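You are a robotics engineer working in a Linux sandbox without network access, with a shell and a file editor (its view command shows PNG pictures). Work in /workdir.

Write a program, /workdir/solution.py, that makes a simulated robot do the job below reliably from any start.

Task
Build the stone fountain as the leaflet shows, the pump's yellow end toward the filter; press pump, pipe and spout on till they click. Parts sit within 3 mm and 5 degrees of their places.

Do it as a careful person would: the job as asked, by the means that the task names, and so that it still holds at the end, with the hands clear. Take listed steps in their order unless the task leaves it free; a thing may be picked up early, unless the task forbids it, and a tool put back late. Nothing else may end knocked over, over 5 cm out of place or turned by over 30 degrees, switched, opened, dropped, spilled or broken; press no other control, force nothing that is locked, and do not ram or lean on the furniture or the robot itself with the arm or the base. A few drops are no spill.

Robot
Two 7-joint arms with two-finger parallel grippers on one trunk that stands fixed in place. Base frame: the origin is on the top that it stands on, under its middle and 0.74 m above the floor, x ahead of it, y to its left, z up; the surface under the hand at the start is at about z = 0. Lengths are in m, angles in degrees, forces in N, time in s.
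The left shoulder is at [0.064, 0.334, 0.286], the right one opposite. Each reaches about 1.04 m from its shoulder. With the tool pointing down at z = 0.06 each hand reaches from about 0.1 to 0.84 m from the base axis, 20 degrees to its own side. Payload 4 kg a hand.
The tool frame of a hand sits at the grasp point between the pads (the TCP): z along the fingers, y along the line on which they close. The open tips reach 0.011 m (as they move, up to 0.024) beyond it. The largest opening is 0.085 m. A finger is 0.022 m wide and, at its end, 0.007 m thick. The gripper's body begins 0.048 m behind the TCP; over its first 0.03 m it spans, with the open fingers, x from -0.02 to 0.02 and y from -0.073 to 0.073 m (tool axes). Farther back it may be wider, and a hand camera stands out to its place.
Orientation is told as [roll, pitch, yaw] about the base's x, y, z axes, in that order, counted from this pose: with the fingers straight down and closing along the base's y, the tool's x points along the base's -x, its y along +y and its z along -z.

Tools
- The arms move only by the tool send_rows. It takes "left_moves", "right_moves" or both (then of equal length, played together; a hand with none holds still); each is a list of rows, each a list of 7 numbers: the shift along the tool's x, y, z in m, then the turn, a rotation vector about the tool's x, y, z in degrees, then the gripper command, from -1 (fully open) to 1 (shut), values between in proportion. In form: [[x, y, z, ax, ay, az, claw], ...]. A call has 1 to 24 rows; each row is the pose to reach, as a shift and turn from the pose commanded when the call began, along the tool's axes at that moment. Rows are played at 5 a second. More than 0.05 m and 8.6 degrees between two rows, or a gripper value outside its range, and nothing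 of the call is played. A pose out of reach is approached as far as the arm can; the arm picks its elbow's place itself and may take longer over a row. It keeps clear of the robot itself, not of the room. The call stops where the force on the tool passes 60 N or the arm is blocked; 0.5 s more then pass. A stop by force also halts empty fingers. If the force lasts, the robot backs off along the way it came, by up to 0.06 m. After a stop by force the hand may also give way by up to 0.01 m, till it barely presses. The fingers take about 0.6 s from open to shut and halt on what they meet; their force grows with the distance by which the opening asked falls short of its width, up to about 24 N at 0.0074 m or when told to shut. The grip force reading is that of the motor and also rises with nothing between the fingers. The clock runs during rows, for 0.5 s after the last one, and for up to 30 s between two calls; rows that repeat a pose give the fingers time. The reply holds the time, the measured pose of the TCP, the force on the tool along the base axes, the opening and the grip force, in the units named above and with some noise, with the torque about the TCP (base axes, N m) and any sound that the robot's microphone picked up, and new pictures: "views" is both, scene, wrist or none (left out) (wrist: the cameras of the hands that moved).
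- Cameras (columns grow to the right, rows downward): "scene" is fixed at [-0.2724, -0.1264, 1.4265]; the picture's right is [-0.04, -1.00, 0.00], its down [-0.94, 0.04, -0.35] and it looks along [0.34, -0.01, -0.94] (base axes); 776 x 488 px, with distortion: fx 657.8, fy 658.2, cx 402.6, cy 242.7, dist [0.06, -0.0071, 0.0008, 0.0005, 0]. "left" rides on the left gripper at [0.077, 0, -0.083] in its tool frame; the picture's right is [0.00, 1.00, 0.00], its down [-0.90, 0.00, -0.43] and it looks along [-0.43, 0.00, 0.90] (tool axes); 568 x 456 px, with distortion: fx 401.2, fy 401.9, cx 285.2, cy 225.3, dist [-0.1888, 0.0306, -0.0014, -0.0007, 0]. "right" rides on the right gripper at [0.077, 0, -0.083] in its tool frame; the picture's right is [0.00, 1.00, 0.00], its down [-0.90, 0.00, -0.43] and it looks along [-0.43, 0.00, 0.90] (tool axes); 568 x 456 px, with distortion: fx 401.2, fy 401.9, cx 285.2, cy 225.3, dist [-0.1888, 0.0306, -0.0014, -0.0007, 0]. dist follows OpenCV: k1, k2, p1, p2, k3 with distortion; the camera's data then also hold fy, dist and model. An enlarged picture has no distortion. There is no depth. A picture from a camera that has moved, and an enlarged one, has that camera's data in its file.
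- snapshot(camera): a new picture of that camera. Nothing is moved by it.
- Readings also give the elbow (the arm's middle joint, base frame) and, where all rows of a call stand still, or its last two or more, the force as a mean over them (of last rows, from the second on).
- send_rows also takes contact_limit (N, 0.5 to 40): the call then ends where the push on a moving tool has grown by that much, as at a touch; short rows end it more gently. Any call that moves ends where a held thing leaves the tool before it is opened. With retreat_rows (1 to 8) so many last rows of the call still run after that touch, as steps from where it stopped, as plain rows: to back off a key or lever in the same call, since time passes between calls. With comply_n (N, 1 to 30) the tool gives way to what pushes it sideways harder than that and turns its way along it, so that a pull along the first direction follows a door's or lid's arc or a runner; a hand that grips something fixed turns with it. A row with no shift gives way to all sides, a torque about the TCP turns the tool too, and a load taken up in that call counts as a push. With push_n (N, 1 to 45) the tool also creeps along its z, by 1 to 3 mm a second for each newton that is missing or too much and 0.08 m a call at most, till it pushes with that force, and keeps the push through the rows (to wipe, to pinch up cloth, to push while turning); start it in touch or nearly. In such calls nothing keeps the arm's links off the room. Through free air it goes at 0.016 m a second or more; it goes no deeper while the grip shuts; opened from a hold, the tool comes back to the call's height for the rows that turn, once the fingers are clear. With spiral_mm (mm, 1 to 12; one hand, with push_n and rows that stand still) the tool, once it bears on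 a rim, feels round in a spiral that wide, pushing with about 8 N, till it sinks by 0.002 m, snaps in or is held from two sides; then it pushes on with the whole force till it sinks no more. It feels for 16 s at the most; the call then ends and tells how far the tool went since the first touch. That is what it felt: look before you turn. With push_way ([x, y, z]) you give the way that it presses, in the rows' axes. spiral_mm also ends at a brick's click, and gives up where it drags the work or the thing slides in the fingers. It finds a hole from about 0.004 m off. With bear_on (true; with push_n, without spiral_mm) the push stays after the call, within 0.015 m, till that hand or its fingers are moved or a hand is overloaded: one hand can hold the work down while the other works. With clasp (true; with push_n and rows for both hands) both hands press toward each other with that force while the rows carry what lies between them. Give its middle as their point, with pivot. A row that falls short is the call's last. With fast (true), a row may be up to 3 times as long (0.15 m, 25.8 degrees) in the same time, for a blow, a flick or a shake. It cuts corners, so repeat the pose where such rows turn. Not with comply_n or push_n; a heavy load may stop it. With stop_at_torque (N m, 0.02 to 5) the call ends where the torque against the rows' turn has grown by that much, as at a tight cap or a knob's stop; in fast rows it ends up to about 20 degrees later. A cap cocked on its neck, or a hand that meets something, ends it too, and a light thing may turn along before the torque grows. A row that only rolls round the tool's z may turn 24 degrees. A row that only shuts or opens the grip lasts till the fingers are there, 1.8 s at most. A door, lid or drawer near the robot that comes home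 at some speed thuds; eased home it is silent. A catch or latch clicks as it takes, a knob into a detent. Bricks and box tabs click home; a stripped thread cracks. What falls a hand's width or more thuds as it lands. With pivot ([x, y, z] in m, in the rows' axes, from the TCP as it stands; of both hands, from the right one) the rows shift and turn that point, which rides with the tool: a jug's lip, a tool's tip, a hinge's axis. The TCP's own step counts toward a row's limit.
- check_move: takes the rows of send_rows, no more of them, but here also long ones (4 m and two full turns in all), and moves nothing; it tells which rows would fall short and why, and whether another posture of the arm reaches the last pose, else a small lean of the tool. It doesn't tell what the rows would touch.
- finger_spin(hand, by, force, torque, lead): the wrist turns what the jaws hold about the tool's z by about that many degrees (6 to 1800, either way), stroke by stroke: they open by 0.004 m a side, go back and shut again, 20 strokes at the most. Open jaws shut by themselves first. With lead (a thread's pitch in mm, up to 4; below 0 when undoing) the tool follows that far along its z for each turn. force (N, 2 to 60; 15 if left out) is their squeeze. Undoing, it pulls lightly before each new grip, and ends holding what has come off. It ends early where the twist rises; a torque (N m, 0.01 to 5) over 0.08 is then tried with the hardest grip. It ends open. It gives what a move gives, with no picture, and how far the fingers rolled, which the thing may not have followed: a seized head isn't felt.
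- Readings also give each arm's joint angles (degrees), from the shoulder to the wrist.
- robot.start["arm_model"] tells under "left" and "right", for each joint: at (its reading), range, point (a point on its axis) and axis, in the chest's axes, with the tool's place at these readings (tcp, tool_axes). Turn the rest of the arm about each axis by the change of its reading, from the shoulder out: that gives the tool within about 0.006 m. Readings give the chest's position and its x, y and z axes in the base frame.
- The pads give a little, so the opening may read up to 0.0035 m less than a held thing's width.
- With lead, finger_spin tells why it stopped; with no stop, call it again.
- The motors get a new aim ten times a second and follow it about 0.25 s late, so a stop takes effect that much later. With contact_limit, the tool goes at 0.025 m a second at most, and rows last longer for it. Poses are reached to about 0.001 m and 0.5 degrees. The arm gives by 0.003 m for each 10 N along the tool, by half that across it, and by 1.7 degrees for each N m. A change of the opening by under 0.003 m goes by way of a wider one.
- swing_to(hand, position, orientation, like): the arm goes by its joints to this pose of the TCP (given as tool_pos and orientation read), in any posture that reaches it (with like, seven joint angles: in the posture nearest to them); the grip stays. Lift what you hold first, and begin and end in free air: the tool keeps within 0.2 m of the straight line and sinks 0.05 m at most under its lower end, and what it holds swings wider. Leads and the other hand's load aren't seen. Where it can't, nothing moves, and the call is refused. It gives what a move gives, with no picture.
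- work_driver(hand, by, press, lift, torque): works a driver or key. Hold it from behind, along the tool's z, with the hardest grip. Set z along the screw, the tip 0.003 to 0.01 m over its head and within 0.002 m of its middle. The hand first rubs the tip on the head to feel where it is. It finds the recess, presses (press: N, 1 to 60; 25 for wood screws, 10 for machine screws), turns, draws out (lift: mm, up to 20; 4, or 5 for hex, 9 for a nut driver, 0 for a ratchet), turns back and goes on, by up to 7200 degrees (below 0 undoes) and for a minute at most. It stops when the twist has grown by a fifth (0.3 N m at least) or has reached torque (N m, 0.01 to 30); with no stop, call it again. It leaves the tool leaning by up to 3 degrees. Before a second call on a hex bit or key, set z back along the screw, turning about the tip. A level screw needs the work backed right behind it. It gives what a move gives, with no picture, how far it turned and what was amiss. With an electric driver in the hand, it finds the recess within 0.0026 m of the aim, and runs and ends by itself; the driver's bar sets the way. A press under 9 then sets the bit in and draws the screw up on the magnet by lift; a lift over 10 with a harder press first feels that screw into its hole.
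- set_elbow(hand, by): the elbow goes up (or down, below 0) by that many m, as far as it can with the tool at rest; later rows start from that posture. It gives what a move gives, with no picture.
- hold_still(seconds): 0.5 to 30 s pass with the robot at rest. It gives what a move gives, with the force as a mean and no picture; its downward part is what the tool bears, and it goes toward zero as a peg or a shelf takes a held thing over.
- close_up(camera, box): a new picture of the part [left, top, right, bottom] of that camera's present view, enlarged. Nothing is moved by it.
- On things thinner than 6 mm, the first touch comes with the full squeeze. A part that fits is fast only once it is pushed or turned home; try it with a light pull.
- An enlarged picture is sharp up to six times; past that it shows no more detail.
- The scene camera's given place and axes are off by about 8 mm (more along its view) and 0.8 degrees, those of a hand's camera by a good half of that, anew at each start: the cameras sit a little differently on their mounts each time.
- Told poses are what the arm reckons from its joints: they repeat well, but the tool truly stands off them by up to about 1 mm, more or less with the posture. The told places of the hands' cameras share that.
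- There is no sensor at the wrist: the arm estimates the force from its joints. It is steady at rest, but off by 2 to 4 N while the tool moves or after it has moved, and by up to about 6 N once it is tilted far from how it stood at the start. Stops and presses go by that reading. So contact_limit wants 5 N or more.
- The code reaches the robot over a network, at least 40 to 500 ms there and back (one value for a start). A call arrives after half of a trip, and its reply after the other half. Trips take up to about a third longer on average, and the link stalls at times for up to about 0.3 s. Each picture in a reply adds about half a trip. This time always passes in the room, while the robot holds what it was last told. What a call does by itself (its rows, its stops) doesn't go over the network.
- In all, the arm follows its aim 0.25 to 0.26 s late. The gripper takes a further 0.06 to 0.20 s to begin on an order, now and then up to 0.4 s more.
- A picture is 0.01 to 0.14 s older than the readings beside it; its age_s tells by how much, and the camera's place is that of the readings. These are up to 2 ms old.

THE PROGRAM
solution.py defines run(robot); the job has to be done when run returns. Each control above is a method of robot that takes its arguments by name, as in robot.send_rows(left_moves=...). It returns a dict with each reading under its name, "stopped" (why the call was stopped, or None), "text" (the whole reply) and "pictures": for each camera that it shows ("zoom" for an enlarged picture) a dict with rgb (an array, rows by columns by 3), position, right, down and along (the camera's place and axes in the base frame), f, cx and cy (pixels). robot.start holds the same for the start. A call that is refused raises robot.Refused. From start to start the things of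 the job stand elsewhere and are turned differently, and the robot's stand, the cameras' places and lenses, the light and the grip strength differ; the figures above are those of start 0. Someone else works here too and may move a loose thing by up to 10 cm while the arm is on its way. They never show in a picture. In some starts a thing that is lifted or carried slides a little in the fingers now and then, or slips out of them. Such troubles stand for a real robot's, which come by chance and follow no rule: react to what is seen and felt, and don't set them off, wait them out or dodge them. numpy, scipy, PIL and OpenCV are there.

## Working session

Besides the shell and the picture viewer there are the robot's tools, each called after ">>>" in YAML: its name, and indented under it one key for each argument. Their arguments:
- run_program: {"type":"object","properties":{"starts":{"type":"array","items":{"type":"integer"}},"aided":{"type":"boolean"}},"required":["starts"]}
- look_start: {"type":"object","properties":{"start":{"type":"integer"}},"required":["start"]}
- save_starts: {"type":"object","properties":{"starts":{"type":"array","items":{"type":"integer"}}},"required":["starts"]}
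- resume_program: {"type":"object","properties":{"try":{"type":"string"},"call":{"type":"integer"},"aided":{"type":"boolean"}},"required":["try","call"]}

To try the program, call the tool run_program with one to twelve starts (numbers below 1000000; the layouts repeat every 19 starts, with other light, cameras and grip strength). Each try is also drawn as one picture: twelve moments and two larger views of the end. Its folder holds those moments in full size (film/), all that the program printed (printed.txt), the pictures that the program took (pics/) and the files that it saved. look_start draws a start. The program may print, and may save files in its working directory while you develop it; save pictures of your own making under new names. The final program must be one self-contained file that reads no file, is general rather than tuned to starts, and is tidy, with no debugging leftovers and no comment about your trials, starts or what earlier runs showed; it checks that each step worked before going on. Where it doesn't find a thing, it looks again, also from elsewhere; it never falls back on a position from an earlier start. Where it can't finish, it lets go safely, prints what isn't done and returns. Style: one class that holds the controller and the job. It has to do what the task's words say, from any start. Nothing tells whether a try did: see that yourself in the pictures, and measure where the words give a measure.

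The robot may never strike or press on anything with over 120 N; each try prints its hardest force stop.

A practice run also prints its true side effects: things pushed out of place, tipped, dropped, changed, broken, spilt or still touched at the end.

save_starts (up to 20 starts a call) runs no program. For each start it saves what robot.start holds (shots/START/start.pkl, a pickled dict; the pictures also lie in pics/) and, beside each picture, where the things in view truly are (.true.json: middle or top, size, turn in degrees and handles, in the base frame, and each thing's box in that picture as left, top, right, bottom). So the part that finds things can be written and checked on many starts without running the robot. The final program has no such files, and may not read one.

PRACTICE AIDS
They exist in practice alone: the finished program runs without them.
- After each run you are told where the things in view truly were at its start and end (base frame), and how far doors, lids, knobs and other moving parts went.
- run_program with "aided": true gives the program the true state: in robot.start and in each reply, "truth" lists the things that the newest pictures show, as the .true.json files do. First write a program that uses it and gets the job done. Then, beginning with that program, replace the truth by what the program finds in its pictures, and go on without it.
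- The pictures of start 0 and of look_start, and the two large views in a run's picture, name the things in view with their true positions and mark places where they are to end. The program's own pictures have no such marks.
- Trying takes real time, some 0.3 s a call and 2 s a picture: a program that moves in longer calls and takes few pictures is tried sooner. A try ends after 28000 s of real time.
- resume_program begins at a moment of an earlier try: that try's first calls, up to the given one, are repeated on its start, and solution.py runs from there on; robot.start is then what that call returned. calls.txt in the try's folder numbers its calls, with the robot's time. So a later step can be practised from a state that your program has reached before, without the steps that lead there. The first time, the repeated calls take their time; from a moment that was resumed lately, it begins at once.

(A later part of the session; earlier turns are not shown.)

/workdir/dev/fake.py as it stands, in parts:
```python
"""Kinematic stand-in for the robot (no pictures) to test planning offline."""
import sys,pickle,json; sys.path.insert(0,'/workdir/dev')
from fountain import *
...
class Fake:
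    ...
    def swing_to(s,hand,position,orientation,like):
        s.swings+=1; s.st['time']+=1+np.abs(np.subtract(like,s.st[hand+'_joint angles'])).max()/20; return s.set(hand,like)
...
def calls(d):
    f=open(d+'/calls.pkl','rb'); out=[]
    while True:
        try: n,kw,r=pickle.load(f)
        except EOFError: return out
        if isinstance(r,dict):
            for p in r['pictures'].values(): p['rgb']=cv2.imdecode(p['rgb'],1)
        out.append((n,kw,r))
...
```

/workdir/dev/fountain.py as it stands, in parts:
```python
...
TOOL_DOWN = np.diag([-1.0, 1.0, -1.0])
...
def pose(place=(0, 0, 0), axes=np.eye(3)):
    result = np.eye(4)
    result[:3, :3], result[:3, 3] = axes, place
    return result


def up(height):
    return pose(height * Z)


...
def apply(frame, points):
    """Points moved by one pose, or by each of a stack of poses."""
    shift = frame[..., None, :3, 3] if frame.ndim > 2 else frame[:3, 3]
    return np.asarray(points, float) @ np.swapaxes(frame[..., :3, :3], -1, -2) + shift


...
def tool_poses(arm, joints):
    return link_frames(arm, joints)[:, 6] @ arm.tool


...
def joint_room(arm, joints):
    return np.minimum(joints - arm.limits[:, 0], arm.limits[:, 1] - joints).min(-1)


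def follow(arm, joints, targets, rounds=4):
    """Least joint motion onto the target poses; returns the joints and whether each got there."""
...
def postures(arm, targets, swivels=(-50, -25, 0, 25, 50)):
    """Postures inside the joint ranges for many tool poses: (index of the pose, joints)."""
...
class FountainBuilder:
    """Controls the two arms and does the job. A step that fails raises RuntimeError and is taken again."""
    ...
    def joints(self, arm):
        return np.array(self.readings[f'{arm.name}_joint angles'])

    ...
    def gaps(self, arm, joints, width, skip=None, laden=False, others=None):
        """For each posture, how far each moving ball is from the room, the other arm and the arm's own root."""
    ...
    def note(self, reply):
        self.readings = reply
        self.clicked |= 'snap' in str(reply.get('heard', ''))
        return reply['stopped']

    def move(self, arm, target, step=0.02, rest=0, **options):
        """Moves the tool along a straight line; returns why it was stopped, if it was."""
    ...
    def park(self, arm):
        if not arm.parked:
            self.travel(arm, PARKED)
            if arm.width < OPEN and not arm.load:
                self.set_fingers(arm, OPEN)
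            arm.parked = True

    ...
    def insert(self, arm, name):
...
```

```bash
cd /workdir && tail -n +17 runs/016_start6/log.txt | cut -c1-260 | head -130
```

```text
PLAN pump right cost 4.9 lean 15 [ 71.  34.  -0. 100.  -1.  31.   2.] 0.1s
  [15] t39 swing l [304.7 368.5 469.6] F[-0.4, -0.6, 0.7] o85.3/0  dq 2 q [-26 -25   1 100 -14  84  49]  
  [16] t42 swing r [ 448.7 -131.6  332.4] F[0.3, -0.2, -0.8] o85.3/0  dq 0 q [ 23   5   0 100  -8  57  25]  
  [17] t45 swing r [230.5 183.5 113.9] F[0.4, 0.5, 0.3] o85.3/0  dq 2 q [ 70  34  -1 100   0  30   0]  
  [18] t46 send_ r [230.6 183.5 113.8] F[0.4, 0.2, -1.2] o85.3/0    
SURVEY 19 lost [] new [] moved [] pump [0.88 0.88] err [-0.84 -0.2  -0.91] yaw -0.6 tilt 0.5/0 foot 0.0
  [20] t49 send_ r [229.9 184.2  69. ] F[0.5, 1.0, -0.4] o50.0/0 {'contact_limit': 10}   
SURVEY 21 lost [] new [] moved ['pump'] pump [0.1  0.01 0.9  0.9 ] err [-0.31  0.28  0.09] yaw -0.1 tilt 0.0/0 foot 0.0
setback: the pump is not where the hand went
  [22] t53 send_ r [229.8 184.1 150.1] F[0.5, 0.7, -1.4] o50.4/0 {'contact_limit': 10}   
  [23] t54 send_ r [229.8 184.1 150.1] F[0.7, 0.6, -0.8] o85.3/0    
SURVEY 24 lost [] new [] moved []
PLAN pump right cost 5.6 lean 15 [70. 40. -0. 87.  1. 37. -2.] 0.1s
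  [25] t56 swing r [261.7 237.8 115.4] F[1.6, -0.3, -0.5] o85.3/0  dq 0 q [70 41  0 87  1 38 -2]  
  [26] t57 send_ r [261.5 237.4 115.5] F[0.8, 0.2, 0.5] o85.3/0    
SURVEY 27 lost [] new [] moved [] pump [0.88 0.88] err [-0.44  0.55 -0.41] yaw -0.0 tilt 0.1/0 foot 0.0
  [28] t60 send_ r [262.  237.1  69.9] F[1.2, 0.0, -1.6] o50.4/0 {'contact_limit': 10}   
SURVEY 29 lost [] new [] moved [] pump [0.91 0.9 ] err [-0.43  0.32 -0.32] yaw -0.0 tilt 0.1/0 foot 0.0
  [30] t62 send_ r [262.2 236.8  34.8] F[1.0, 0.7, -0.6] o50.0/0 {'contact_limit': 10}   
SURVEY 31 lost [] new [] moved [] pump [0.89 0.88] err [-0.24  0.43 -0.18] yaw -0.2 tilt 0.2/0 foot 0.0
  [32] t64 send_ r [262.2 236.8  35.2] F[1.2, 0.0, -0.7] o36.0/43    
  [33] t66 send_ r [261.8 236.6 115.8] F[0.1, -0.3, -1.9] o36.0/43    
LOAD 34 pump [0.89 0.89] change [-0.09  0.06 -0.14] [0.   0.13 0.08] err [-0.56  0.27  0.68] yaw -0.1 tilt 0.3/0 foot 0.081
  [35] t67 swing r [259.2 234.5 129.3] F[0.7, 0.5, -2.4] o36.0/43  dq 0 q [70 39 -1 87  1 39 -3]  
  [36] t71 swing r [ 369.8 -107.5  129.1] F[2.4, 1.0, -2.0] o36.0/42  dq 0 q [ 26  20   0 124 -24  29  73]  
  [37] t72 swing r [ 373.3 -105.8  128.6] F[0.5, 0.2, -2.2] o36.0/43  dq 0 q [ 26  20   0 123 -24  30  73]  
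  [38] t74 send_ r [ 372.9 -146.    82. ] F[1.2, -0.2, -1.7] o36.0/43    
  [40] t76 send_ r [ 313.  -105.5   81.9] F[0.9, -0.1, -1.4] o36.0/43    
SIGHT 41 basin 0.72 change [-0.66 -1.17  0.43] err [-0.12  0.65  0.65] yaw 0.4 tilt 0.2/0 foot 0.0
  [42] t78 send_ r [ 372.6 -107.    75.1] F[-0.4, 0.1, -0.9] o36.0/43    
LOAD 43 pump [0.87 0.85] change [-0.52  0.08 -3.61] [ 0.23  0.95 -0.07] err [0.02 0.81 0.35] yaw -0.6 tilt 0.8/2 foot 0.036
  [44] t80 send_ r [ 372.6 -106.6   71.8] F[2.0, 0.8, -1.5] o36.0/43 {'contact_limit': 8}   
  [45] t80 send_ r [ 372.6 -107.5   68.1] F[1.2, -0.8, -1.6] o36.0/42 {'contact_limit': 8}   
  [46] t81 send_ r [ 371.9 -106.5   64.1] F[0.3, 0.7, -1.5] o36.0/43 {'contact_limit': 8}   
  [47] t83 send_ r [ 372.7 -106.9   52.5] F[1.3, 2.3, -0.8] o36.0/42 {'contact_limit': 8}  stopped in row 2 (right hand): the force on the tool changed by as much as was asked; the commanded pose now l {'heard': 'snap'}
   height [ 0.18 -0.01 -0.42] True
   height [ 0.18 -0.01 -0.42] True
  [48] t84 send_ r [ 372.6 -107.    52.4] F[-0.2, -0.1, -0.4] o50.0/0    
  [49] t85 send_ r [ 372.5 -107.5   92.7] F[1.0, 1.1, -0.2] o50.0/0    
  [50] t87 send_ r [ 372.7 -107.6  123.1] F[1.5, 0.5, -1.2] o85.3/0    
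   inspect pump 0.7912592072446202 [-0.21  0.16 -0.81] [0.29 0.43 0.1 ]
PLAN filter right cost 4.5 lean 15 [ 72.  41.  -0.  86. -13.  41.  45.] 0.2s
  [52] t89 swing r [337.   -2.9 165.3] F[0.8, 0.5, 0.0] o85.3/0  dq 2 q [ 43  20   0 113 -17  38  58]  
  [53] t90 swing r [266.5 140.8 164.7] F[1.2, -1.0, -1.1] o85.3/0  dq 1 q [ 61  29   0  99 -14  42  49]  
  [54] t92 swing r [198.3 246.2 117. ] F[0.5, 0.5, -1.1] o85.3/0  dq 2 q [ 71  41  -2  86 -11  41  44]  
  [55] t93 send_ r [198.6 245.8 117.2] F[0.5, 0.8, -1.0] o85.3/0    
SURVEY 56 lost [] new [] moved [] filter [0.87] err [-0.27 -0.35 -1.66] yaw 0.5 tilt 0.3/0 foot 0.0
  [57] t95 send_ r [198.9 245.9  72.4] F[1.2, 0.5, -1.0] o50.0/0 {'contact_limit': 10}   
SURVEY 58 lost [] new [] moved [] filter [0.86] err [-0.11 -0.47 -0.78] yaw 0.4 tilt 0.2/0 foot 0.0
  [59] t98 send_ r [199.1 245.6  38.2] F[0.4, 1.0, 1.0] o50.0/0 {'contact_limit': 10}   
SURVEY 60 lost [] new [] moved [] filter [0.87] err [-0.25 -0.33 -0.21] yaw 0.4 tilt 0.1/0 foot 0.0
  [61] t99 send_ r [199.  245.5  38.1] F[0.0, 0.1, 1.3] o36.0/43    
  [62] t101 send_ r [199.  245.4 118.8] F[1.0, 1.4, -0.9] o36.0/43    
LOAD 63 filter [0.79 0.8 ] change [0.11 0.24 0.31] [ 0.24  0.15 -0.1 ] err [-0.53 -0.42 -0.29] yaw 0.4 tilt 0.1/0 foot 0.081
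  [64] swing_to REFUSED it found no way there; nothing moved {'hand': 'right', 'position': [0.4659872355662077, 0.25041419656694675, 0.2087191605501899], 'orientation': [-44.86849942505657, 21.086280723050656, 164.8680849686142], 'like': [40.47499873151916, 38
  [65] t103 swing r [199.8 244.8 146.1] F[-0.1, 0.5, -1.1] o36.0/43  dq 0 q [ 71  38  -1  85 -11  45  41]  
  [66] swing_to REFUSED it found no way there; nothing moved {'hand': 'right', 'position': [0.4632834603792013, 0.2601362424931145, 0.22772327614176846], 'orientation': [-46.97368683039257, 20.719626710906546, 165.18364731595], 'like': [40.569944596605346, 37.
  [67] swing_to REFUSED it found no way there; nothing moved {'hand': 'right', 'position': [0.4762765689653232, 0.2606099623725983, 0.25096720295702823], 'orientation': [-48.81527144596929, 22.277363121453547, 163.06364380091296], 'like': [39.91910103489025, 3
  [68] t104 swing r [204.5 237.1 154.1] F[-0.2, 0.2, -1.7] o36.0/43  dq 2 q [70 37 -3 85 -9 46 41]  
  [69] swing_to REFUSED it found no way there; nothing moved {'hand': 'right', 'position': [0.4638886855539551, 0.25770570013046173, 0.232855107923035], 'orientation': [-47.23692143963408, 20.95817288990483, 165.32908015996867], 'like': [40.11252732244384, 36.
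  [70] swing_to REFUSED it found no way there; nothing moved {'hand': 'right', 'position': [0.4797671285080345, 0.253811148010877, 0.256395766271063], 'orientation': [-49.03833136395231, 22.675275813283182, 163.31200545476284], 'like': [38.3832633052946, 35.23
  [71] t108 swing r [294.8 281.4 212.6] F[-0.1, 0.7, -1.7] o36.0/42  dq 1 q [ 38  36 -33 103 -55   1  42]  
  [72] swing_to REFUSED it found no way there; nothing moved {'hand': 'right', 'position': [0.4618355445165868, 0.06899948129062752, 0.21313907617260908], 'orientation': [-36.621326298516905, 6.774506139666901, 125.7217482727634], 'like': [28.314194833820547, 
  [73] t109 swing r [274.7 281.6 274.5] F[1.3, 1.3, -1.2] o36.0/43  dq 2 q [ 52  26 -14 101 -52  14  30]  
  [74] swing_to REFUSED it found no way there; nothing moved {'hand': 'right', 'position': [0.41096658825820914, 0.0862468194587308, 0.274277058017538], 'orientation': [-34.52734771945096, 10.963173641601294, 138.13238884411507], 'like': [19.83196506895202, 22
  [75] swing_to REFUSED it found no way there; nothing moved {'hand': 'right', 'position': [0.4146959986286569, 0.11657804229285301, 0.3436131845833019], 'orientation': [-41.74649914574697, 10.16115727632883, 135.82447274229492], 'like': [24.808281201702428, 1
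  [76] t111 swing r [285.4 281.7 310.7] F[0.7, 0.2, -0.8] o36.0/43  dq 1 q [ 56  23  -7  97 -46  21  22]  
  [77] swing_to REFUSED it found no way there; nothing moved {'hand': 'right', 'position': [0.5160890603166128, 0.14091480037487886, 0.2514508238182507], 'orientation': [-46.55158033605994, 8.899037708778256, 135.0610509487052], 'like': [33.404813320679864, 29
  [78] swing_to REFUSED it found no way there; nothing moved {'hand': 'right', 'position': [0.5907593840036514, 0.09772285637404557, 0.4375084092341992], 'orientation': [-60.6943925075549, 14.221133263821816, 117.62026539220587], 'like': [29.135330455544917, 2
  [79] swing_to REFUSED it found no way there; nothing moved {'hand': 'right', 'position': [0.3417400591159206, 0.15664397557888632, 0.38306380217236113], 'orientation': [-52.538467368208956, 20.510550849528403, 163.5056500026024], 'like': [26.26015307414764, 
  [80] swing_to REFUSED it found no way there; nothing moved {'hand': 'right', 'position': [0.33764954200831065, 0.056751644999937734, 0.3320082811535705], 'orientation': [-46.78402519454333, 8.815190627036825, 135.08649340611478], 'like': [31.91716227136809, 
  [81] t112 swing r [301.4 278.8 361.6] F[-0.4, 1.2, -0.7] o36.0/43  dq 1 q [ 58  20  -1  90 -40  30  14]  
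  [82] swing_to REFUSED it found no way there; nothing moved {'hand': 'right', 'position': [0.5343079914732143, 0.16582267845137233, 0.29501826753529037], 'orientation': [-52.54057117816628, 6.531034186789071, 135.09853446957013], 'like': [34.3282194005567, 28
  [83] t113 swing r [308.1 268.5 362.4] F[1.2, 1.9, -1.7] o36.0/43  dq 0 q [ 56  20  -2  91 -41  31  16]  
  [84] swing_to REFUSED it found no way there; nothing moved {'hand': 'right', 'position': [0.6147105533146278, 0.10487183608580919, 0.48969618895900047], 'orientation': [-67.50072515076641, 12.140418585916015, 117.20298161324692], 'like': [28.866848124489863,
  [85] t117 swing r [360.  185.1 369.4] F[-0.4, 0.1, -1.7] o36.0/43  dq 3 q [ 22  14 -44 114 -59  -8  -2]  
  [86] swing_to REFUSED it found no way there; nothing moved {'hand': 'right', 'position': [0.39698351461119197, 0.0038207307860164408, 0.3691275174677109], 'orientation': [-35.098404425709695, 1.1785132049480365, 107.75068089568757], 'like': [13.5661812548274
  [87] t121 swing r [374.3 201.2 414.6] F[0.0, 0.4, -0.8] o36.0/42  dq 3 q [ 64   9   8 106 -45   8 -20]  
  [88] swing_to REFUSED it found no way there; nothing moved {'hand': 'right', 'position': [0.39887037640390205, 0.03740820657805233, 0.41517506376683966], 'orientation': [-41.94957365101923, 2.304337613970493, 114.12545398903131], 'like': [5.016400672967608, 
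  [89] swing_to REFUSED it found no way there; nothing moved {'hand': 'right', 'position': [0.3919732547578975, 0.03178388970841439, 0.4410620796300546], 'orientation': [-51.34575134298528, 2.2769146647015117, 114.08482248384986], 'like': [32.56749733150411, -
  [90] t123 swing r [357.9 172.  481.3] F[1.0, 0.2, -1.7] o36.0/43  dq 1 q [ 78   1  21 102 -16  18 -49]  
  [91] swing_to REFUSED it found no way there; nothing moved {'hand': 'right', 'position': [0.5374124878651547, 0.1190241336488676, 0.37469395787308435], 'orientation': [-62.358521444847625, -2.126696137284581, 119.00817702804208], 'like': [42.89869954356679, 
  [92] swing_to REFUSED it found no way there; nothing moved {'hand': 'right', 'position': [0.5765323882845776, 0.04910194100702303, 0.7297835724995012], 'orientation': [-92.73473084645192, -10.674891889328812, 102.50808852740829], 'like': [42.39051507483717, 
  [93] t126 swing r [447.4  95.5 587.1] F[0.8, 0.6, -2.3] o36.0/42  dq 1 q [ 33  -4 -11  95 -14  19 -70]  
  [94] swing_to REFUSED it found no way there; nothing moved {'hand': 'right', 'position': [0.5576773383274065, 0.009713909196669146, 0.8154238060526454], 'orientation': [-102.14984191379583, -7.075770179007721, 111.25446182808912], 'like': [18.316066065088005
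  [95] t127 swing r [457.5 104.7 593.4] F[1.5, 0.7, -1.0] o36.0/43  dq 0 q [ 33  -2 -12  92 -12  20 -72]  
  [96] swing_to REFUSED it found no way there; nothing moved {'hand': 'right', 'position': [0.5776538352568361, 0.05911809811250468, 0.5934799268417817], 'orientation': [-66.61032376720998, -17.47674943371209, 109.39840067111581], 'like': [9.663823050810377, 1
  [97] swing_to REFUSED it found no way there; nothing moved {'hand': 'right', 'position': [0.4357637381295878, -0.051206038601308346, 0.5948867296742574], 'orientation': [-67.18677740645697, -18.41832702307575, 110.12232899940226], 'like': [45.10228480404464,
  [98] t128 swing r [485.5  96.4 629.8] F[0.6, 1.3, -2.1] o36.0/42  dq 1 q [ 32   0 -10  84 -17  28 -66]  
  [99] swing_to REFUSED it found no way there; nothing moved {'hand': 'right', 'position': [0.6213954937406041, 0.07902365934280153, 0.466811115343327], 'orientation': [-68.49515748394238, -20.439902291597523, 111.48654866941808], 'like': [20.90191789352938, 1
  [100] t130 swing r [482.3  63.2 698.6] F[0.9, 1.0, -3.3] o36.0/43  dq 0 q [ 29  -1  -7  72 -19  41 -65]  
  [101] swing_to REFUSED it found no way there; nothing moved {'hand': 'right', 'position': [0.5978589915656369, 0.06484318658942748, 0.9937996516912212], 'orientation': [-127.87126447723897, 12.982992407347524, 92.43079201701347], 'like': [44.77294137113624, 
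  [102] t133 swing r [441.6 -10.9 736.8] F[1.9, 2.5, -3.5] o36.0/43  dq 1 q [ 11 -14  -9  89 -58  36 -51]  
  [103] swing_to REFUSED it found no way there; nothing moved {'hand': 'right', 'position': [0.49585114562347776, -0.1230781327539332, 0.9715701583488525], 'orientation': [-114.187794438985, -27.48759331295184, 110.26203330807796], 'like': [4.956833896570094, 
  [104] swing_to REFUSED it found no way there; nothing moved {'hand': 'right', 'position': [0.45769141862975016, -0.08504996697071343, 1.0637130464179365], 'orientation': [-125.31562631648234, -23.484046571968115, 121.54352588672444], 'like': [26.657415437272
  [105] t135 swing r [450.5 -61.4 768.2] F[0.2, 1.6, -2.2] o36.0/43  dq 1 q [-17 -21 -24  86 -55  39 -76]  
  [106] swing_to REFUSED it found no way there; nothing moved {'hand': 'right', 'position': [0.4439441367254314, -0.1458105226910607, 1.1193268553900666], 'orientation': [-134.38512806166645, -21.933953948092515, 111.79283980189504], 'like': [18.82197154014731
  [107] swing_to REFUSED it found no way there; nothing moved {'hand': 'right', 'position': [0.48843796771235404, -0.15786941144796718, 1.1008901466841396], 'orientation': [-132.44619980629716, -28.40032152926675, 118.10311430154768], 'like': [16.4139978250849
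  [108] swing_to REFUSED it found no way there; nothing moved {'hand': 'right', 'position': [0.5128255751655217, -0.09816980394593605, 1.0795976950999377], 'orientation': [-127.24187235727959, -17.719607227753798, 114.53579420475452], 'like': [15.4359448231440
  [109] swing_to REFUSED it found no way there; nothing moved {'hand': 'right', 'position': [0.47248922723501263, -0.10569662883592867, 0.9702809597830653], 'orientation': [-122.21430602842781, -35.57070515576774, 129.71696554963023], 'like': [0.30308267221264
  [110] swing_to REFUSED it found no way there; nothing moved {'hand': 'right', 'position': [0.5218161143634437, -0.2375840596091453, 0.9942250358518034], 'orientation': [-123.5784729807899, -34.24851208173526, 117.87718778894019], 'like': [4.246149862105325, 
  [111] swing_to REFUSED it found no way there; nothing moved {'hand': 'right', 'position': [0.46732517504301085, -0.011857254812339346, 1.0862758032888573], 'orientation': [-129.35137080742774, -14.066200344406328, 125.80218007368326], 'like': [24.47781363572
  [112] swing_to REFUSED it found no way there; nothing moved {'hand': 'right', 'position': [0.4411228719465222, -0.0931316305923085, 1.1181157233303358], 'orientation': [-134.164069136881, -20.385505043399256, 121.84522564987633], 'like': [26.576009258337486,
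  [113] swing_to REFUSED it found no way there; nothing moved {'hand': 'right', 'position': [0.5170210500224866, -0.27298956311488976, 0.9954255823338998], 'orientation': [-123.21848341761721, -32.90885623752182, 113.76554408236233], 'like': [8.019362134100808
  [114] swing_to REFUSED it found no way there; nothing moved {'hand': 'right', 'position': [0.5258310688468091, -0.23763120858695663, 1.0707336316931886], 'orientation': [-127.01729986135534, -34.05029860437591, 104.60605371429048], 'like': [16.95477888767467
  [115] swing_to REFUSED it found no way there; nothing moved {'hand': 'right', 'position': [0.5071161025290919, -0.1956787432848369, 1.0874714752488268], 'orientation': [-127.26078179416317, -22.43693218943718, 102.27893637764235], 'like': [19.33105720714135,
  [116] swing_to REFUSED it found no way there; nothing moved {'hand': 'right', 'position': [0.44873058169197777, -0.017941609323938623, 1.070399318239729], 'orientation': [-132.26511969837023, -27.526302829477554, 138.76390783865492], 'like': [14.784739885932
  [117] swing_to REFUSED it found no way there; nothing moved {'hand': 'right', 'position': [0.5168195064079748, -0.09419806753333515, 1.0767568679220698], 'orientation': [-126.47192984983793, -13.704172033878182, 110.81054922661627], 'like': [17.9716317397880
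  [118] swing_to REFUSED it found no way there; nothing moved {'hand': 'right', 'position': [0.5414344916257564, -0.16833439355294963, 1.063398904533754], 'orientation': [-128.5502452786042, -31.54382131516978, 110.34697225714862], 'like': [14.124998731519154,
  [119] swing_to REFUSED it found no way there; nothing moved {'hand': 'right', 'position': [0.6157708287216225, -0.10722464507436821, 1.0060650348681774], 'orientation': [-119.82187401988936, -10.19911165296893, 95.86651879709953], 'like': [26.124998731519156
  [120] t142 swing r [ 372.3 -139.5  921.3] F[0.2, 0.5, -1.7] o36.0/43  dq 0 q [-14 -16  -6  49 -48  71 -95]  
  [121] swing_to REFUSED it found no way there; nothing moved {'hand': 'right', 'position': [0.3968354619950893, -0.28262352840793437, 1.2338613802652618], 'orientation': [-157.20582323524988, -25.995742460574693, 134.88207184679717], 'like': [5.34581299401598
  [122] swing_to REFUSED it found no way there; nothing moved {'hand': 'right', 'position': [0.4325794806643597, -0.0010710515621346062, 1.1634482856104], 'orientation': [-138.70778064495528, -10.896627724964342, 151.3932174096152], 'like': [21.58749936575958,
  [123] swing_to REFUSED it found no way there; nothing moved {'hand': 'right', 'position': [0.35916821521165276, -0.06010615383736262, 1.2091196508381596], 'orientation': [-144.09740508873776, -8.431780984013951, 154.2219013291415], 'like': [9.41901637513957,
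  [124] swing_to REFUSED it found no way there; nothing moved {'hand': 'right', 'position': [0.34255844807262764, -0.0754274881717526, 1.2236188918215107], 'orientation': [-146.7992687031703, -6.723086398424449, 144.25912855352144], 'like': [21.959391504254693
  [125] t150 swing r [ 325.1  -58.7 1219.8] F[-1.7, 0.1, -3.9] o36.0/43  dq 2 q [ -3  10 -66  28 -81   7 -53]  
  [126] swing_to REFUSED it found no way there; nothing moved {'hand': 'right', 'position': [0.5906508949900865, 0.022555165704983393, 0.9519114893525363], 'orientation': [108.79053236701066, -54.6257241557668, -40.56208088875281], 'like': [8.750189343367005, 
  [127] swing_to REFUSED it found no way there; nothing moved {'hand': 'right', 'position': [0.567813855055709, -0.27190797762178215, 1.0774669977765028], 'orientation': [-144.03856422845527, -64.1028574208906, 132.09335590904655], 'like': [6.54359314492921, 1
  [128] swing_to REFUSED it found no way there; nothing moved {'hand': 'right', 'position': [0.6160540047121117, -0.2079808693907254, 0.8327076828327543], 'orientation': [-60.02845785150086, -36.3071725176062, 73.9635359826506], 'like': [15.324998731519159, 22
  [129] t157 swing r [ 202.2 -249.4 1280.6] F[-1.1, 0.1, -5.1] o36.0/42  dq 4 q [ -11   -4   -8    8  -32   28 -137]  
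  [130] swing_to REFUSED it found no way there; nothing moved {'hand': 'right', 'position': [0.2690532950613012, -0.48014716655846257, 1.2425724780352327], 'orientation': [156.0376929831292, -35.13291649061127, 159.08530977556964], 'like': [0.21249936575957928
setback: the right arm has no clear way
EXC t
    choice = self.go_over_seat(arm, name, arm.grip)
  File "solution.py", line 1043, in go_over_seat
    self.travel(arm, tops[costs.argmin()])
    ~~~~~~~~~~~^^^^^^^^^^^^^^^^^^^^^^^^^^^
  File "solution.py", line 759, in travel
    raise RuntimeError(f'the {arm.name} arm has no clear way')
RuntimeError: the right arm has no clear way
```

```bash
cd /workdir && cat > /tmp/t.py <<'EOF'
import sys; sys.path.insert(0,'/workdir/dev')
from fake import *
C=calls('runs/016_start6'); b=FountainBuilder(Fake(6)); arm=b.arms[1]
for k,(n,kw,r) in enumerate(C):
    if n=='swing_to' and kw['hand']=='right' and k<100:
        T=tool_poses(arm,np.linspace(q,kw['like'],20)); p=T[:,:3,3]
        g=T[:,2,:3]; dev=np.degrees(np.arccos((g@g[0]).clip(-1,1)))
        print(k,'REF' if isinstance(r,str) else 'ok ',np.round(np.subtract(kw['like'],q)).astype(int),np.round(kw['like']).astype(int),f'off {norm(p-np.linspace(p[0],p[-1],20),axis=1).max():.2f} tilt change {dev[-1]:.0f} max {dev.max():.0f}')
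    if isinstance(r,dict) and 'right_joint angles' in r: q=r['right_joint angles']
EOF
python3 /tmp/t.py
```

```text
2 ok  [ 10 -54  75  19 -43  -7 -95] [-28 -25   0 100 -15  84  50] off 0.03 tilt change 26 max 26
4 ok  [ 61  10  -1  -5  14  -9 -19] [ 35 -15   0  95   0  75  30] off 0.03 tilt change 7 max 7
6 ok  [ 11   3   1  13   0   5 -30] [ 45 -12   0 108   0  80   0] off 0.01 tilt change 21 max 21
8 ok  [-70 -13   2  -8 -14   4  49] [-28 -25   0 100 -15  84  50] off 0.03 tilt change 22 max 22
16 ok  [ 48  30  -1   0   6 -27 -23] [ 23   5   1 100  -8  57  25] off 0.05 tilt change 8 max 8
17 ok  [ 48  30  -1   0   7 -26 -24] [ 71  34   0 100  -1  31   2] off 0.06 tilt change 5 max 5
25 ok  [  1   9   2 -11   0   2  -2] [70 40  0 87  1 37 -2] off 0.00 tilt change 0 max 0
35 ok  [ 0 -1  0  0  0  2  0] [70 39 -1 87  1 39 -3] off 0.00 tilt change 0 max 0
36 ok  [-44 -19   1  37 -26 -10  76] [ 26  20   0 124 -24  29  74] off 0.04 tilt change 0 max 2
37 ok  [ 0  0  0 -1  0  0  0] [ 26  20   0 123 -24  30  73] off 0.00 tilt change 0 max 0
52 ok  [ 17  -1   1 -10   6   9 -13] [ 44  20   3 113 -19  38  60] off 0.00 tilt change 0 max 0
53 ok  [ 19   9   1 -15   2   4  -8] [ 62  29   2  99 -15  42  50] off 0.01 tilt change 1 max 1
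54 ok  [ 11  12   0 -12   1  -1  -4] [ 72  41   0  86 -13  41  45] off 0.01 tilt change 1 max 1
64 REF [-31  -2 -22  10 -67 -53 -17] [ 40  38 -23  97 -79 -12  25] off 0.10 tilt change 43 max 43
65 ok  [ 0 -2  0 -2  0  4 -1] [ 72  38  -1  85 -11  45  41] off 0.00 tilt change 0 max 0
66 REF [-31  -1 -22  11 -68 -55 -17] [ 41  37 -22  96 -78 -10  25] off 0.10 tilt change 45 max 45
67 REF [-31  -2 -22  10 -69 -57 -16] [ 40  36 -23  95 -79 -12  26] off 0.10 tilt change 47 max 47
68 ok  [-1 -1  0  1  0  1  1] [ 71  37  -1  85 -11  46  42] off 0.00 tilt change 0 max 0
69 REF [-29  -1 -20  11 -69 -55 -16] [ 40  36 -22  96 -78 -10  25] off 0.10 tilt change 45 max 45
70 REF [-31  -2 -21  10 -69 -57 -15] [ 38  35 -24  95 -79 -11  26] off 0.10 tilt change 47 max 47
71 ok  [-31  -1 -30  18 -46 -44   1] [ 39  36 -32 103 -55   2  42] off 0.05 tilt change 38 max 38
72 REF [-10  -9  -1   6 -53 -35 -28] [  28   27  -34  109 -108  -33   14] off 0.05 tilt change 28 max 28
73 ok  [ 16 -11  21  -2   2  13 -12] [ 54  26 -12 101 -53  14  30] off 0.01 tilt change 0 max 1
74 REF [-32  -3 -37   5 -68 -55   7] [  20   23  -51  106 -120  -42   36] off 0.09 tilt change 24 max 24
75 REF [-27  -8 -32   0 -72 -55   9] [  25   17  -46  101 -124  -41   38] off 0.09 tilt change 25 max 25
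76 ok  [ 5 -3  9 -4  5  8 -7] [ 57  23  -6  97 -47  22  23] off 0.00 tilt change 0 max 0
77 REF [-23   6 -18   5 -50 -43  -7] [ 33  29 -25 102 -96 -22  15] off 0.06 tilt change 28 max 28
78 REF [-27  -1 -24  -8 -56 -61   1] [  29   22  -31   89 -102  -40   23] off 0.10 tilt change 31 max 31
79 REF [-30 -17 -31  16 -89 -31  49] [  26    6  -38  113 -136  -10   71] off 0.07 tilt change 21 max 21
80 REF [-24 -22 -31  24 -75 -49   2] [  32    1  -37  121 -121  -28   24] off 0.09 tilt change 28 max 28
81 ok  [ 3 -3  7 -6  6  9 -7] [ 59  20   0  90 -41  31  15] off 0.00 tilt change 0 max 0
82 REF [-24   8 -21   8 -53 -48  -3] [ 34  28 -22  99 -93 -17  11] off 0.07 tilt change 32 max 32
83 ok  [-2 -1  0  1 -1  1  2] [ 57  20  -2  91 -41  31  16] off 0.00 tilt change 0 max 0
84 REF [-28   1 -26  -5 -58 -66   4] [ 29  21 -28  86 -99 -35  20] off 0.11 tilt change 37 max 37
85 ok  [-37  -5 -45  23 -20 -40 -15] [ 19  14 -47 114 -61  -9   1] off 0.02 tilt change 25 max 25
86 REF [ -8  -6  -8 -13 -83 -47  29] [  14    7  -51  101 -141  -55   28] off 0.09 tilt change 29 max 29
87 ok  [ 42  -5  50  -8  17  15 -22] [ 63   9   7 106 -42   7 -23] off 0.01 tilt change 0 max 0
88 REF [-59   0 -73  -9 -89 -64  48] [   5    8  -66   97 -134  -56   28] off 0.12 tilt change 23 max 23
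89 REF [-31 -10 -42  -2 -87 -54  44] [  33   -1  -34  104 -132  -47   24] off 0.10 tilt change 19 max 19
90 ok  [ 12  -8  12  -4  29  10 -28] [ 76   1  20 102 -16  18 -49] off 0.01 tilt change 0 max 0
91 REF [-35  18 -33   2 -65 -41  28] [ 43  18 -12 104 -81 -24 -20] off 0.07 tilt change 22 max 22
92 REF [-35   9 -38 -24 -70 -64  39] [ 42  10 -17  78 -86 -47 -10] off 0.12 tilt change 46 max 47
93 ok  [-45  -4 -34  -7   3   1 -22] [ 32  -4 -13  95 -14  19 -71] off 0.01 tilt change 18 max 18
94 REF [-15   6 -20 -15 -65 -48  58] [ 18   2 -31  80 -79 -29 -12] off 0.08 tilt change 35 max 35
95 ok  [ 0  2 -1 -3  2  1 -2] [ 33  -2 -12  93 -12  20 -72] off 0.00 tilt change 0 max 0
96 REF [ -23   13  -32  -12 -115  -55   93] [  10   11  -44   80 -127  -35   21] off 0.13 tilt change 23 max 27
97 REF [  12  -15    9   11 -132  -52  102] [  45  -17   -3  103 -144  -32   30] off 0.13 tilt change 24 max 28
98 ok  [-1  2  3 -9 -5  7  6] [ 32   0  -9  84 -17  28 -67] off 0.00 tilt change 0 max 0
99 REF [-11  18 -17  11 -64 -46  37] [ 21  18 -26  95 -81 -19 -29] off 0.07 tilt change 26 max 26
```

```bash
cd /workdir && cat > dev/x2.py <<'EOF'
def run(robot):
    b = FountainBuilder(robot); arm = b.arms[1]
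    def sw(q):
        T = tool_poses(arm, q)[0]
        try:
            b.note(robot.swing_to(hand='right', position=T[:3, 3].tolist(), orientation=Rotation.from_matrix(T[:3, :3] @ TOOL_DOWN).as_euler('xyz', degrees=True).tolist(), like=[float(v) for v in q]))
            arm.aim = T; return np.abs(b.joints(arm) - q).max().round()
        except robot.Refused as e: return 'REF'
    b.park(b.arms[0]); b.park(arm)
    home = np.array([20, 5, 0, 90, -10, 40, 40.]); sw(home); out = []
    for w in ((-79, -12, 25), (-79, 40, 25), (0, -30, 40), (-130, 40, 0), (-130, -40, 30), (100, 20, -100), (-10, 40, -160), (60, -20, 40)):
        q = home.copy(); q[4:] = w; out.append((w, sw(q), sw(home)))
    print(*out)
    arm.width = 0; b.move(arm, arm.aim, rest=3); q[4:] = -79, -12, 25; print('shut', sw(q), sw(home))
    arm.width = 0.05; b.move(arm, arm.aim, rest=3)
    for a, c in (((0.2, 0, 0.05), (0.05, 0, 0.05)), ((0.25, 0.1, 0.1), (0.1, 0.28, 0.1)), ((0.3, -0.33, 0.1), (0.12, -0.33, 0.1))):
        T0 = pose(a, TOOL_DOWN); i, q = postures(arm, (up(0.15) @ T0)[None], (0,)); sw(q[np.abs(q[:, 4]).argmin()])
        P = np.linspace(a, c, 20); rows = [[*apply(inv(arm.aim), p).tolist(), 0, 0, 0, -0.17] for p in P]
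        r = robot.check_move(right_moves=rows); print({k: str(v)[:700] for k, v in r.items()})
        q = [b.joints(arm)]; g = []; b.places = {'mast': pose()}
        for p in P: q = follow(arm, q, pose(p, TOOL_DOWN), 10)[0]; g.append((round(b.gaps(arm, q, 0.05).min() * 1000), round(joint_room(arm, q)[0])))
        print(g)
EOF
cat dev/fountain.py dev/x2.py > solution.py
```

```text
(no output)
```

>>> run_program:
  starts: [6]
  aided: true

```text
start 6: the program crashed; ended at 131 s after 27 calls; force stops 0; side effects: none; picture: runs/017_start6/film.png
truly, at the start (base frame, m): fountain basin middle [0.373, -0.106, 0.032], turned -102.0 degrees; filter block middle [0.199, 0.248, 0.016], turned 106.0 degrees; basin cover middle [0.562, 0.281, 0.01], turned -102.0 degrees; large black stone middle [0.405, -0.506, 0.012], turned -117.0 degrees; red stone middle [0.189, -0.328, 0.011], turned -121.0 degrees; green stone middle [0.294, -0.415, 0.01], turned -175.0 degrees; small white stone middle [0.457, -0.317, 0.009], turned -81.0 degrees; cordless pump middle [0.231, 0.186, 0.021], turned -107.0 degrees; copper pipe middle [0.393, 0.129, 0.071], turned 70.0 degrees; copper spout middle [0.165, -0.068, 0.012], turned -108.0 degrees; leaflet middle [0.621, -0.14, 0.133], turned -90.0 degrees; peg stand middle [0.393, 0.129, 0.015], turned 70.0 degrees
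truly, at the end (base frame, m): fountain basin middle [0.373, -0.106, 0.032], turned -102.0 degrees; filter block middle [0.199, 0.248, 0.016], turned 106.0 degrees; basin cover middle [0.562, 0.281, 0.01], turned -102.0 degrees; large black stone middle [0.405, -0.506, 0.012], turned -117.0 degrees; green stone middle [0.294, -0.415, 0.01], turned -175.0 degrees; small white stone middle [0.457, -0.317, 0.009], turned -81.0 degrees; cordless pump middle [0.231, 0.186, 0.021], turned -107.0 degrees; copper pipe middle [0.393, 0.129, 0.071], turned 70.0 degrees; copper spout middle [0.165, -0.068, 0.012], turned -108.0 degrees; peg stand middle [0.393, 0.129, 0.015], turned 70.0 degrees
1, 0.01], 'size': [0.192, 0.192, 0.019], 'yaw': -102.0, 'tilt': 0, 'foot_top_z': [0.0, 0.019]}, {'name': 'large black stone', 'centre': [0.405, -0.506, 0.012], 'size': [0.103, 0.057, 0.023], 'yaw': -117.0, 'tilt': 0, 'foot_top_z': [0.0, 0.023]}, {'name': 'red stone', 'centre': [0.189, -0.328, 0.011], 'size': [0.085, 0.053, 0.021], 'yaw': -121.0, 'tilt': 0, 'foot_t", 'pictures': '{}'}
[(14, 23), (9, 22), (9, 22), (9, 21), (9, 21), (6, 20), (1, 20), (-4, 19), (-4, 19), (-5, 19), (-8, 18), (-16, 18), (-24, 18), (-32, 18), (-40, 18), (-47, 18), (-52, 17), (-52, 17), (-52, 17), (-52, 17)]
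{'stopped': 'None', 'text': 'right hand would fall short: row 15, 16, 17, 18, 19, 20 (row 15: the arm would meet the other arm; short by 0.011 m and 0.0 degrees; no clear posture reaches the last pose from here)', 'right hand would fall short': 'row 15, 16, 17, 18, 19, 20 (row 15: the arm would meet the other arm; short by 0.011 m and 0.0 degrees; no clear posture reaches the last pose from here)', 'truth': "[{'name': 'fountain basin', 'centre': [0.373, -0.106, 0.032], 'size': [0.22, 0.22, 0.064], 'yaw': -102.0, 'tilt': 0, 'foot_top_z': [0.0, 0.064]}, {'name': 'filter block', 'centre': [0.199, 0.248, 0.016], 'size': [0.02, 0.036, 0.032], 'yaw': 106.0, 'tilt': 0, 'foot_top_z': [0.0, 0.032]}, {'name': 'basin cover', 'centre': [0.562, 0.281, 0.01], 'size': [0.192, 0.192, 0.019], 'yaw': -102.0, 'tilt': 0, 'foot_top_z': [0.0, 0.019]}, {'name': 'large black stone', 'centre': [0.405, -0.506, 0.012], 'size': [0.103, 0.057, 0.023], 'yaw': -117.0, 'tilt': 0, 'foot_top_z': [0.0, 0.023]}, {'name': 'red stone', 'centre': [0.189, -0.328, 0.011], 'size': [0.085, 0.053, 0.021], 'yaw': -121.0, 'tilt': 0, 'foot_t", 'pictures': '{}'}
[(35, 46), (35, 48), (31, 49), (27, 50), (23, 51), (18, 53), (14, 54), (10, 56), (6, 57), (2, 59), (-3, 61), (-7, 63), (-17, 62), (-28, 60), (-39, 59), (-50, 58), (-59, 57), (-68, 56), (-74, 54), (-78, 53)]
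Traceback (most recent call last):
  File "solution.py", line 1141, in run
    T0 = pose(a, TOOL_DOWN); i, q = postures(arm, (up(0.15) @ T0)[None], (0,)); sw(q[np.abs(q[:, 4]).argmin()])
                                                                                     ~~~~~~~~~~~~~~~~~~~~~~^^
ValueError: attempt to get argmin of an empty sequence
```

```bash
cd /workdir && head -4 runs/017_start6/printed.txt | cut -c1-620
```

```text
((-79, -12, 25), np.float64(5.0), np.float64(6.0)) ((-79, 40, 25), np.float64(1.0), np.float64(4.0)) ((0, -30, 40), np.float64(2.0), np.float64(2.0)) ((-130, 40, 0), np.float64(3.0), np.float64(2.0)) ((-130, -40, 30), np.float64(1.0), np.float64(1.0)) ((100, 20, -100), np.float64(3.0), np.float64(0.0)) ((-10, 40, -160), np.float64(0.0), np.float64(4.0)) ((60, -20, 40), np.float64(1.0), np.float64(3.0))
shut 2.0 0.0
{'stopped': 'None', 'text': "right hand would fall short: row 14, 15, 16, 17, 18, 19, 20 (row 14: the arm would meet the robot's body; short by 0.005 m and 0.0 degrees; no clear posture reaches the last pose from here)", 'right hand would fall short': "row 14, 15, 16, 17, 18, 19, 20 (row 14: the arm would meet the robot's body; short by 0.005 m and 0.0 degrees; no clear posture reaches the last pose from here)", 'truth': "[{'name': 'fountain basin', 'centre': [0.373, -0.106, 0.032], 'size': [0.22, 0.22, 0.064], 'yaw': -102.0, 'tilt': 0, 'foot_top_z': [0.0, 0.064]}, {'name': 'filter block', 'centre': [0.199, 0.248
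[(14, 23), (9, 22), (9, 22), (9, 21), (9, 21), (6, 20), (1, 20), (-4, 19), (-4, 19), (-5, 19), (-8, 18), (-16, 18), (-24, 18), (-32, 18), (-40, 18), (-47, 18), (-52, 17), (-52, 17), (-52, 17), (-52, 17)]
```

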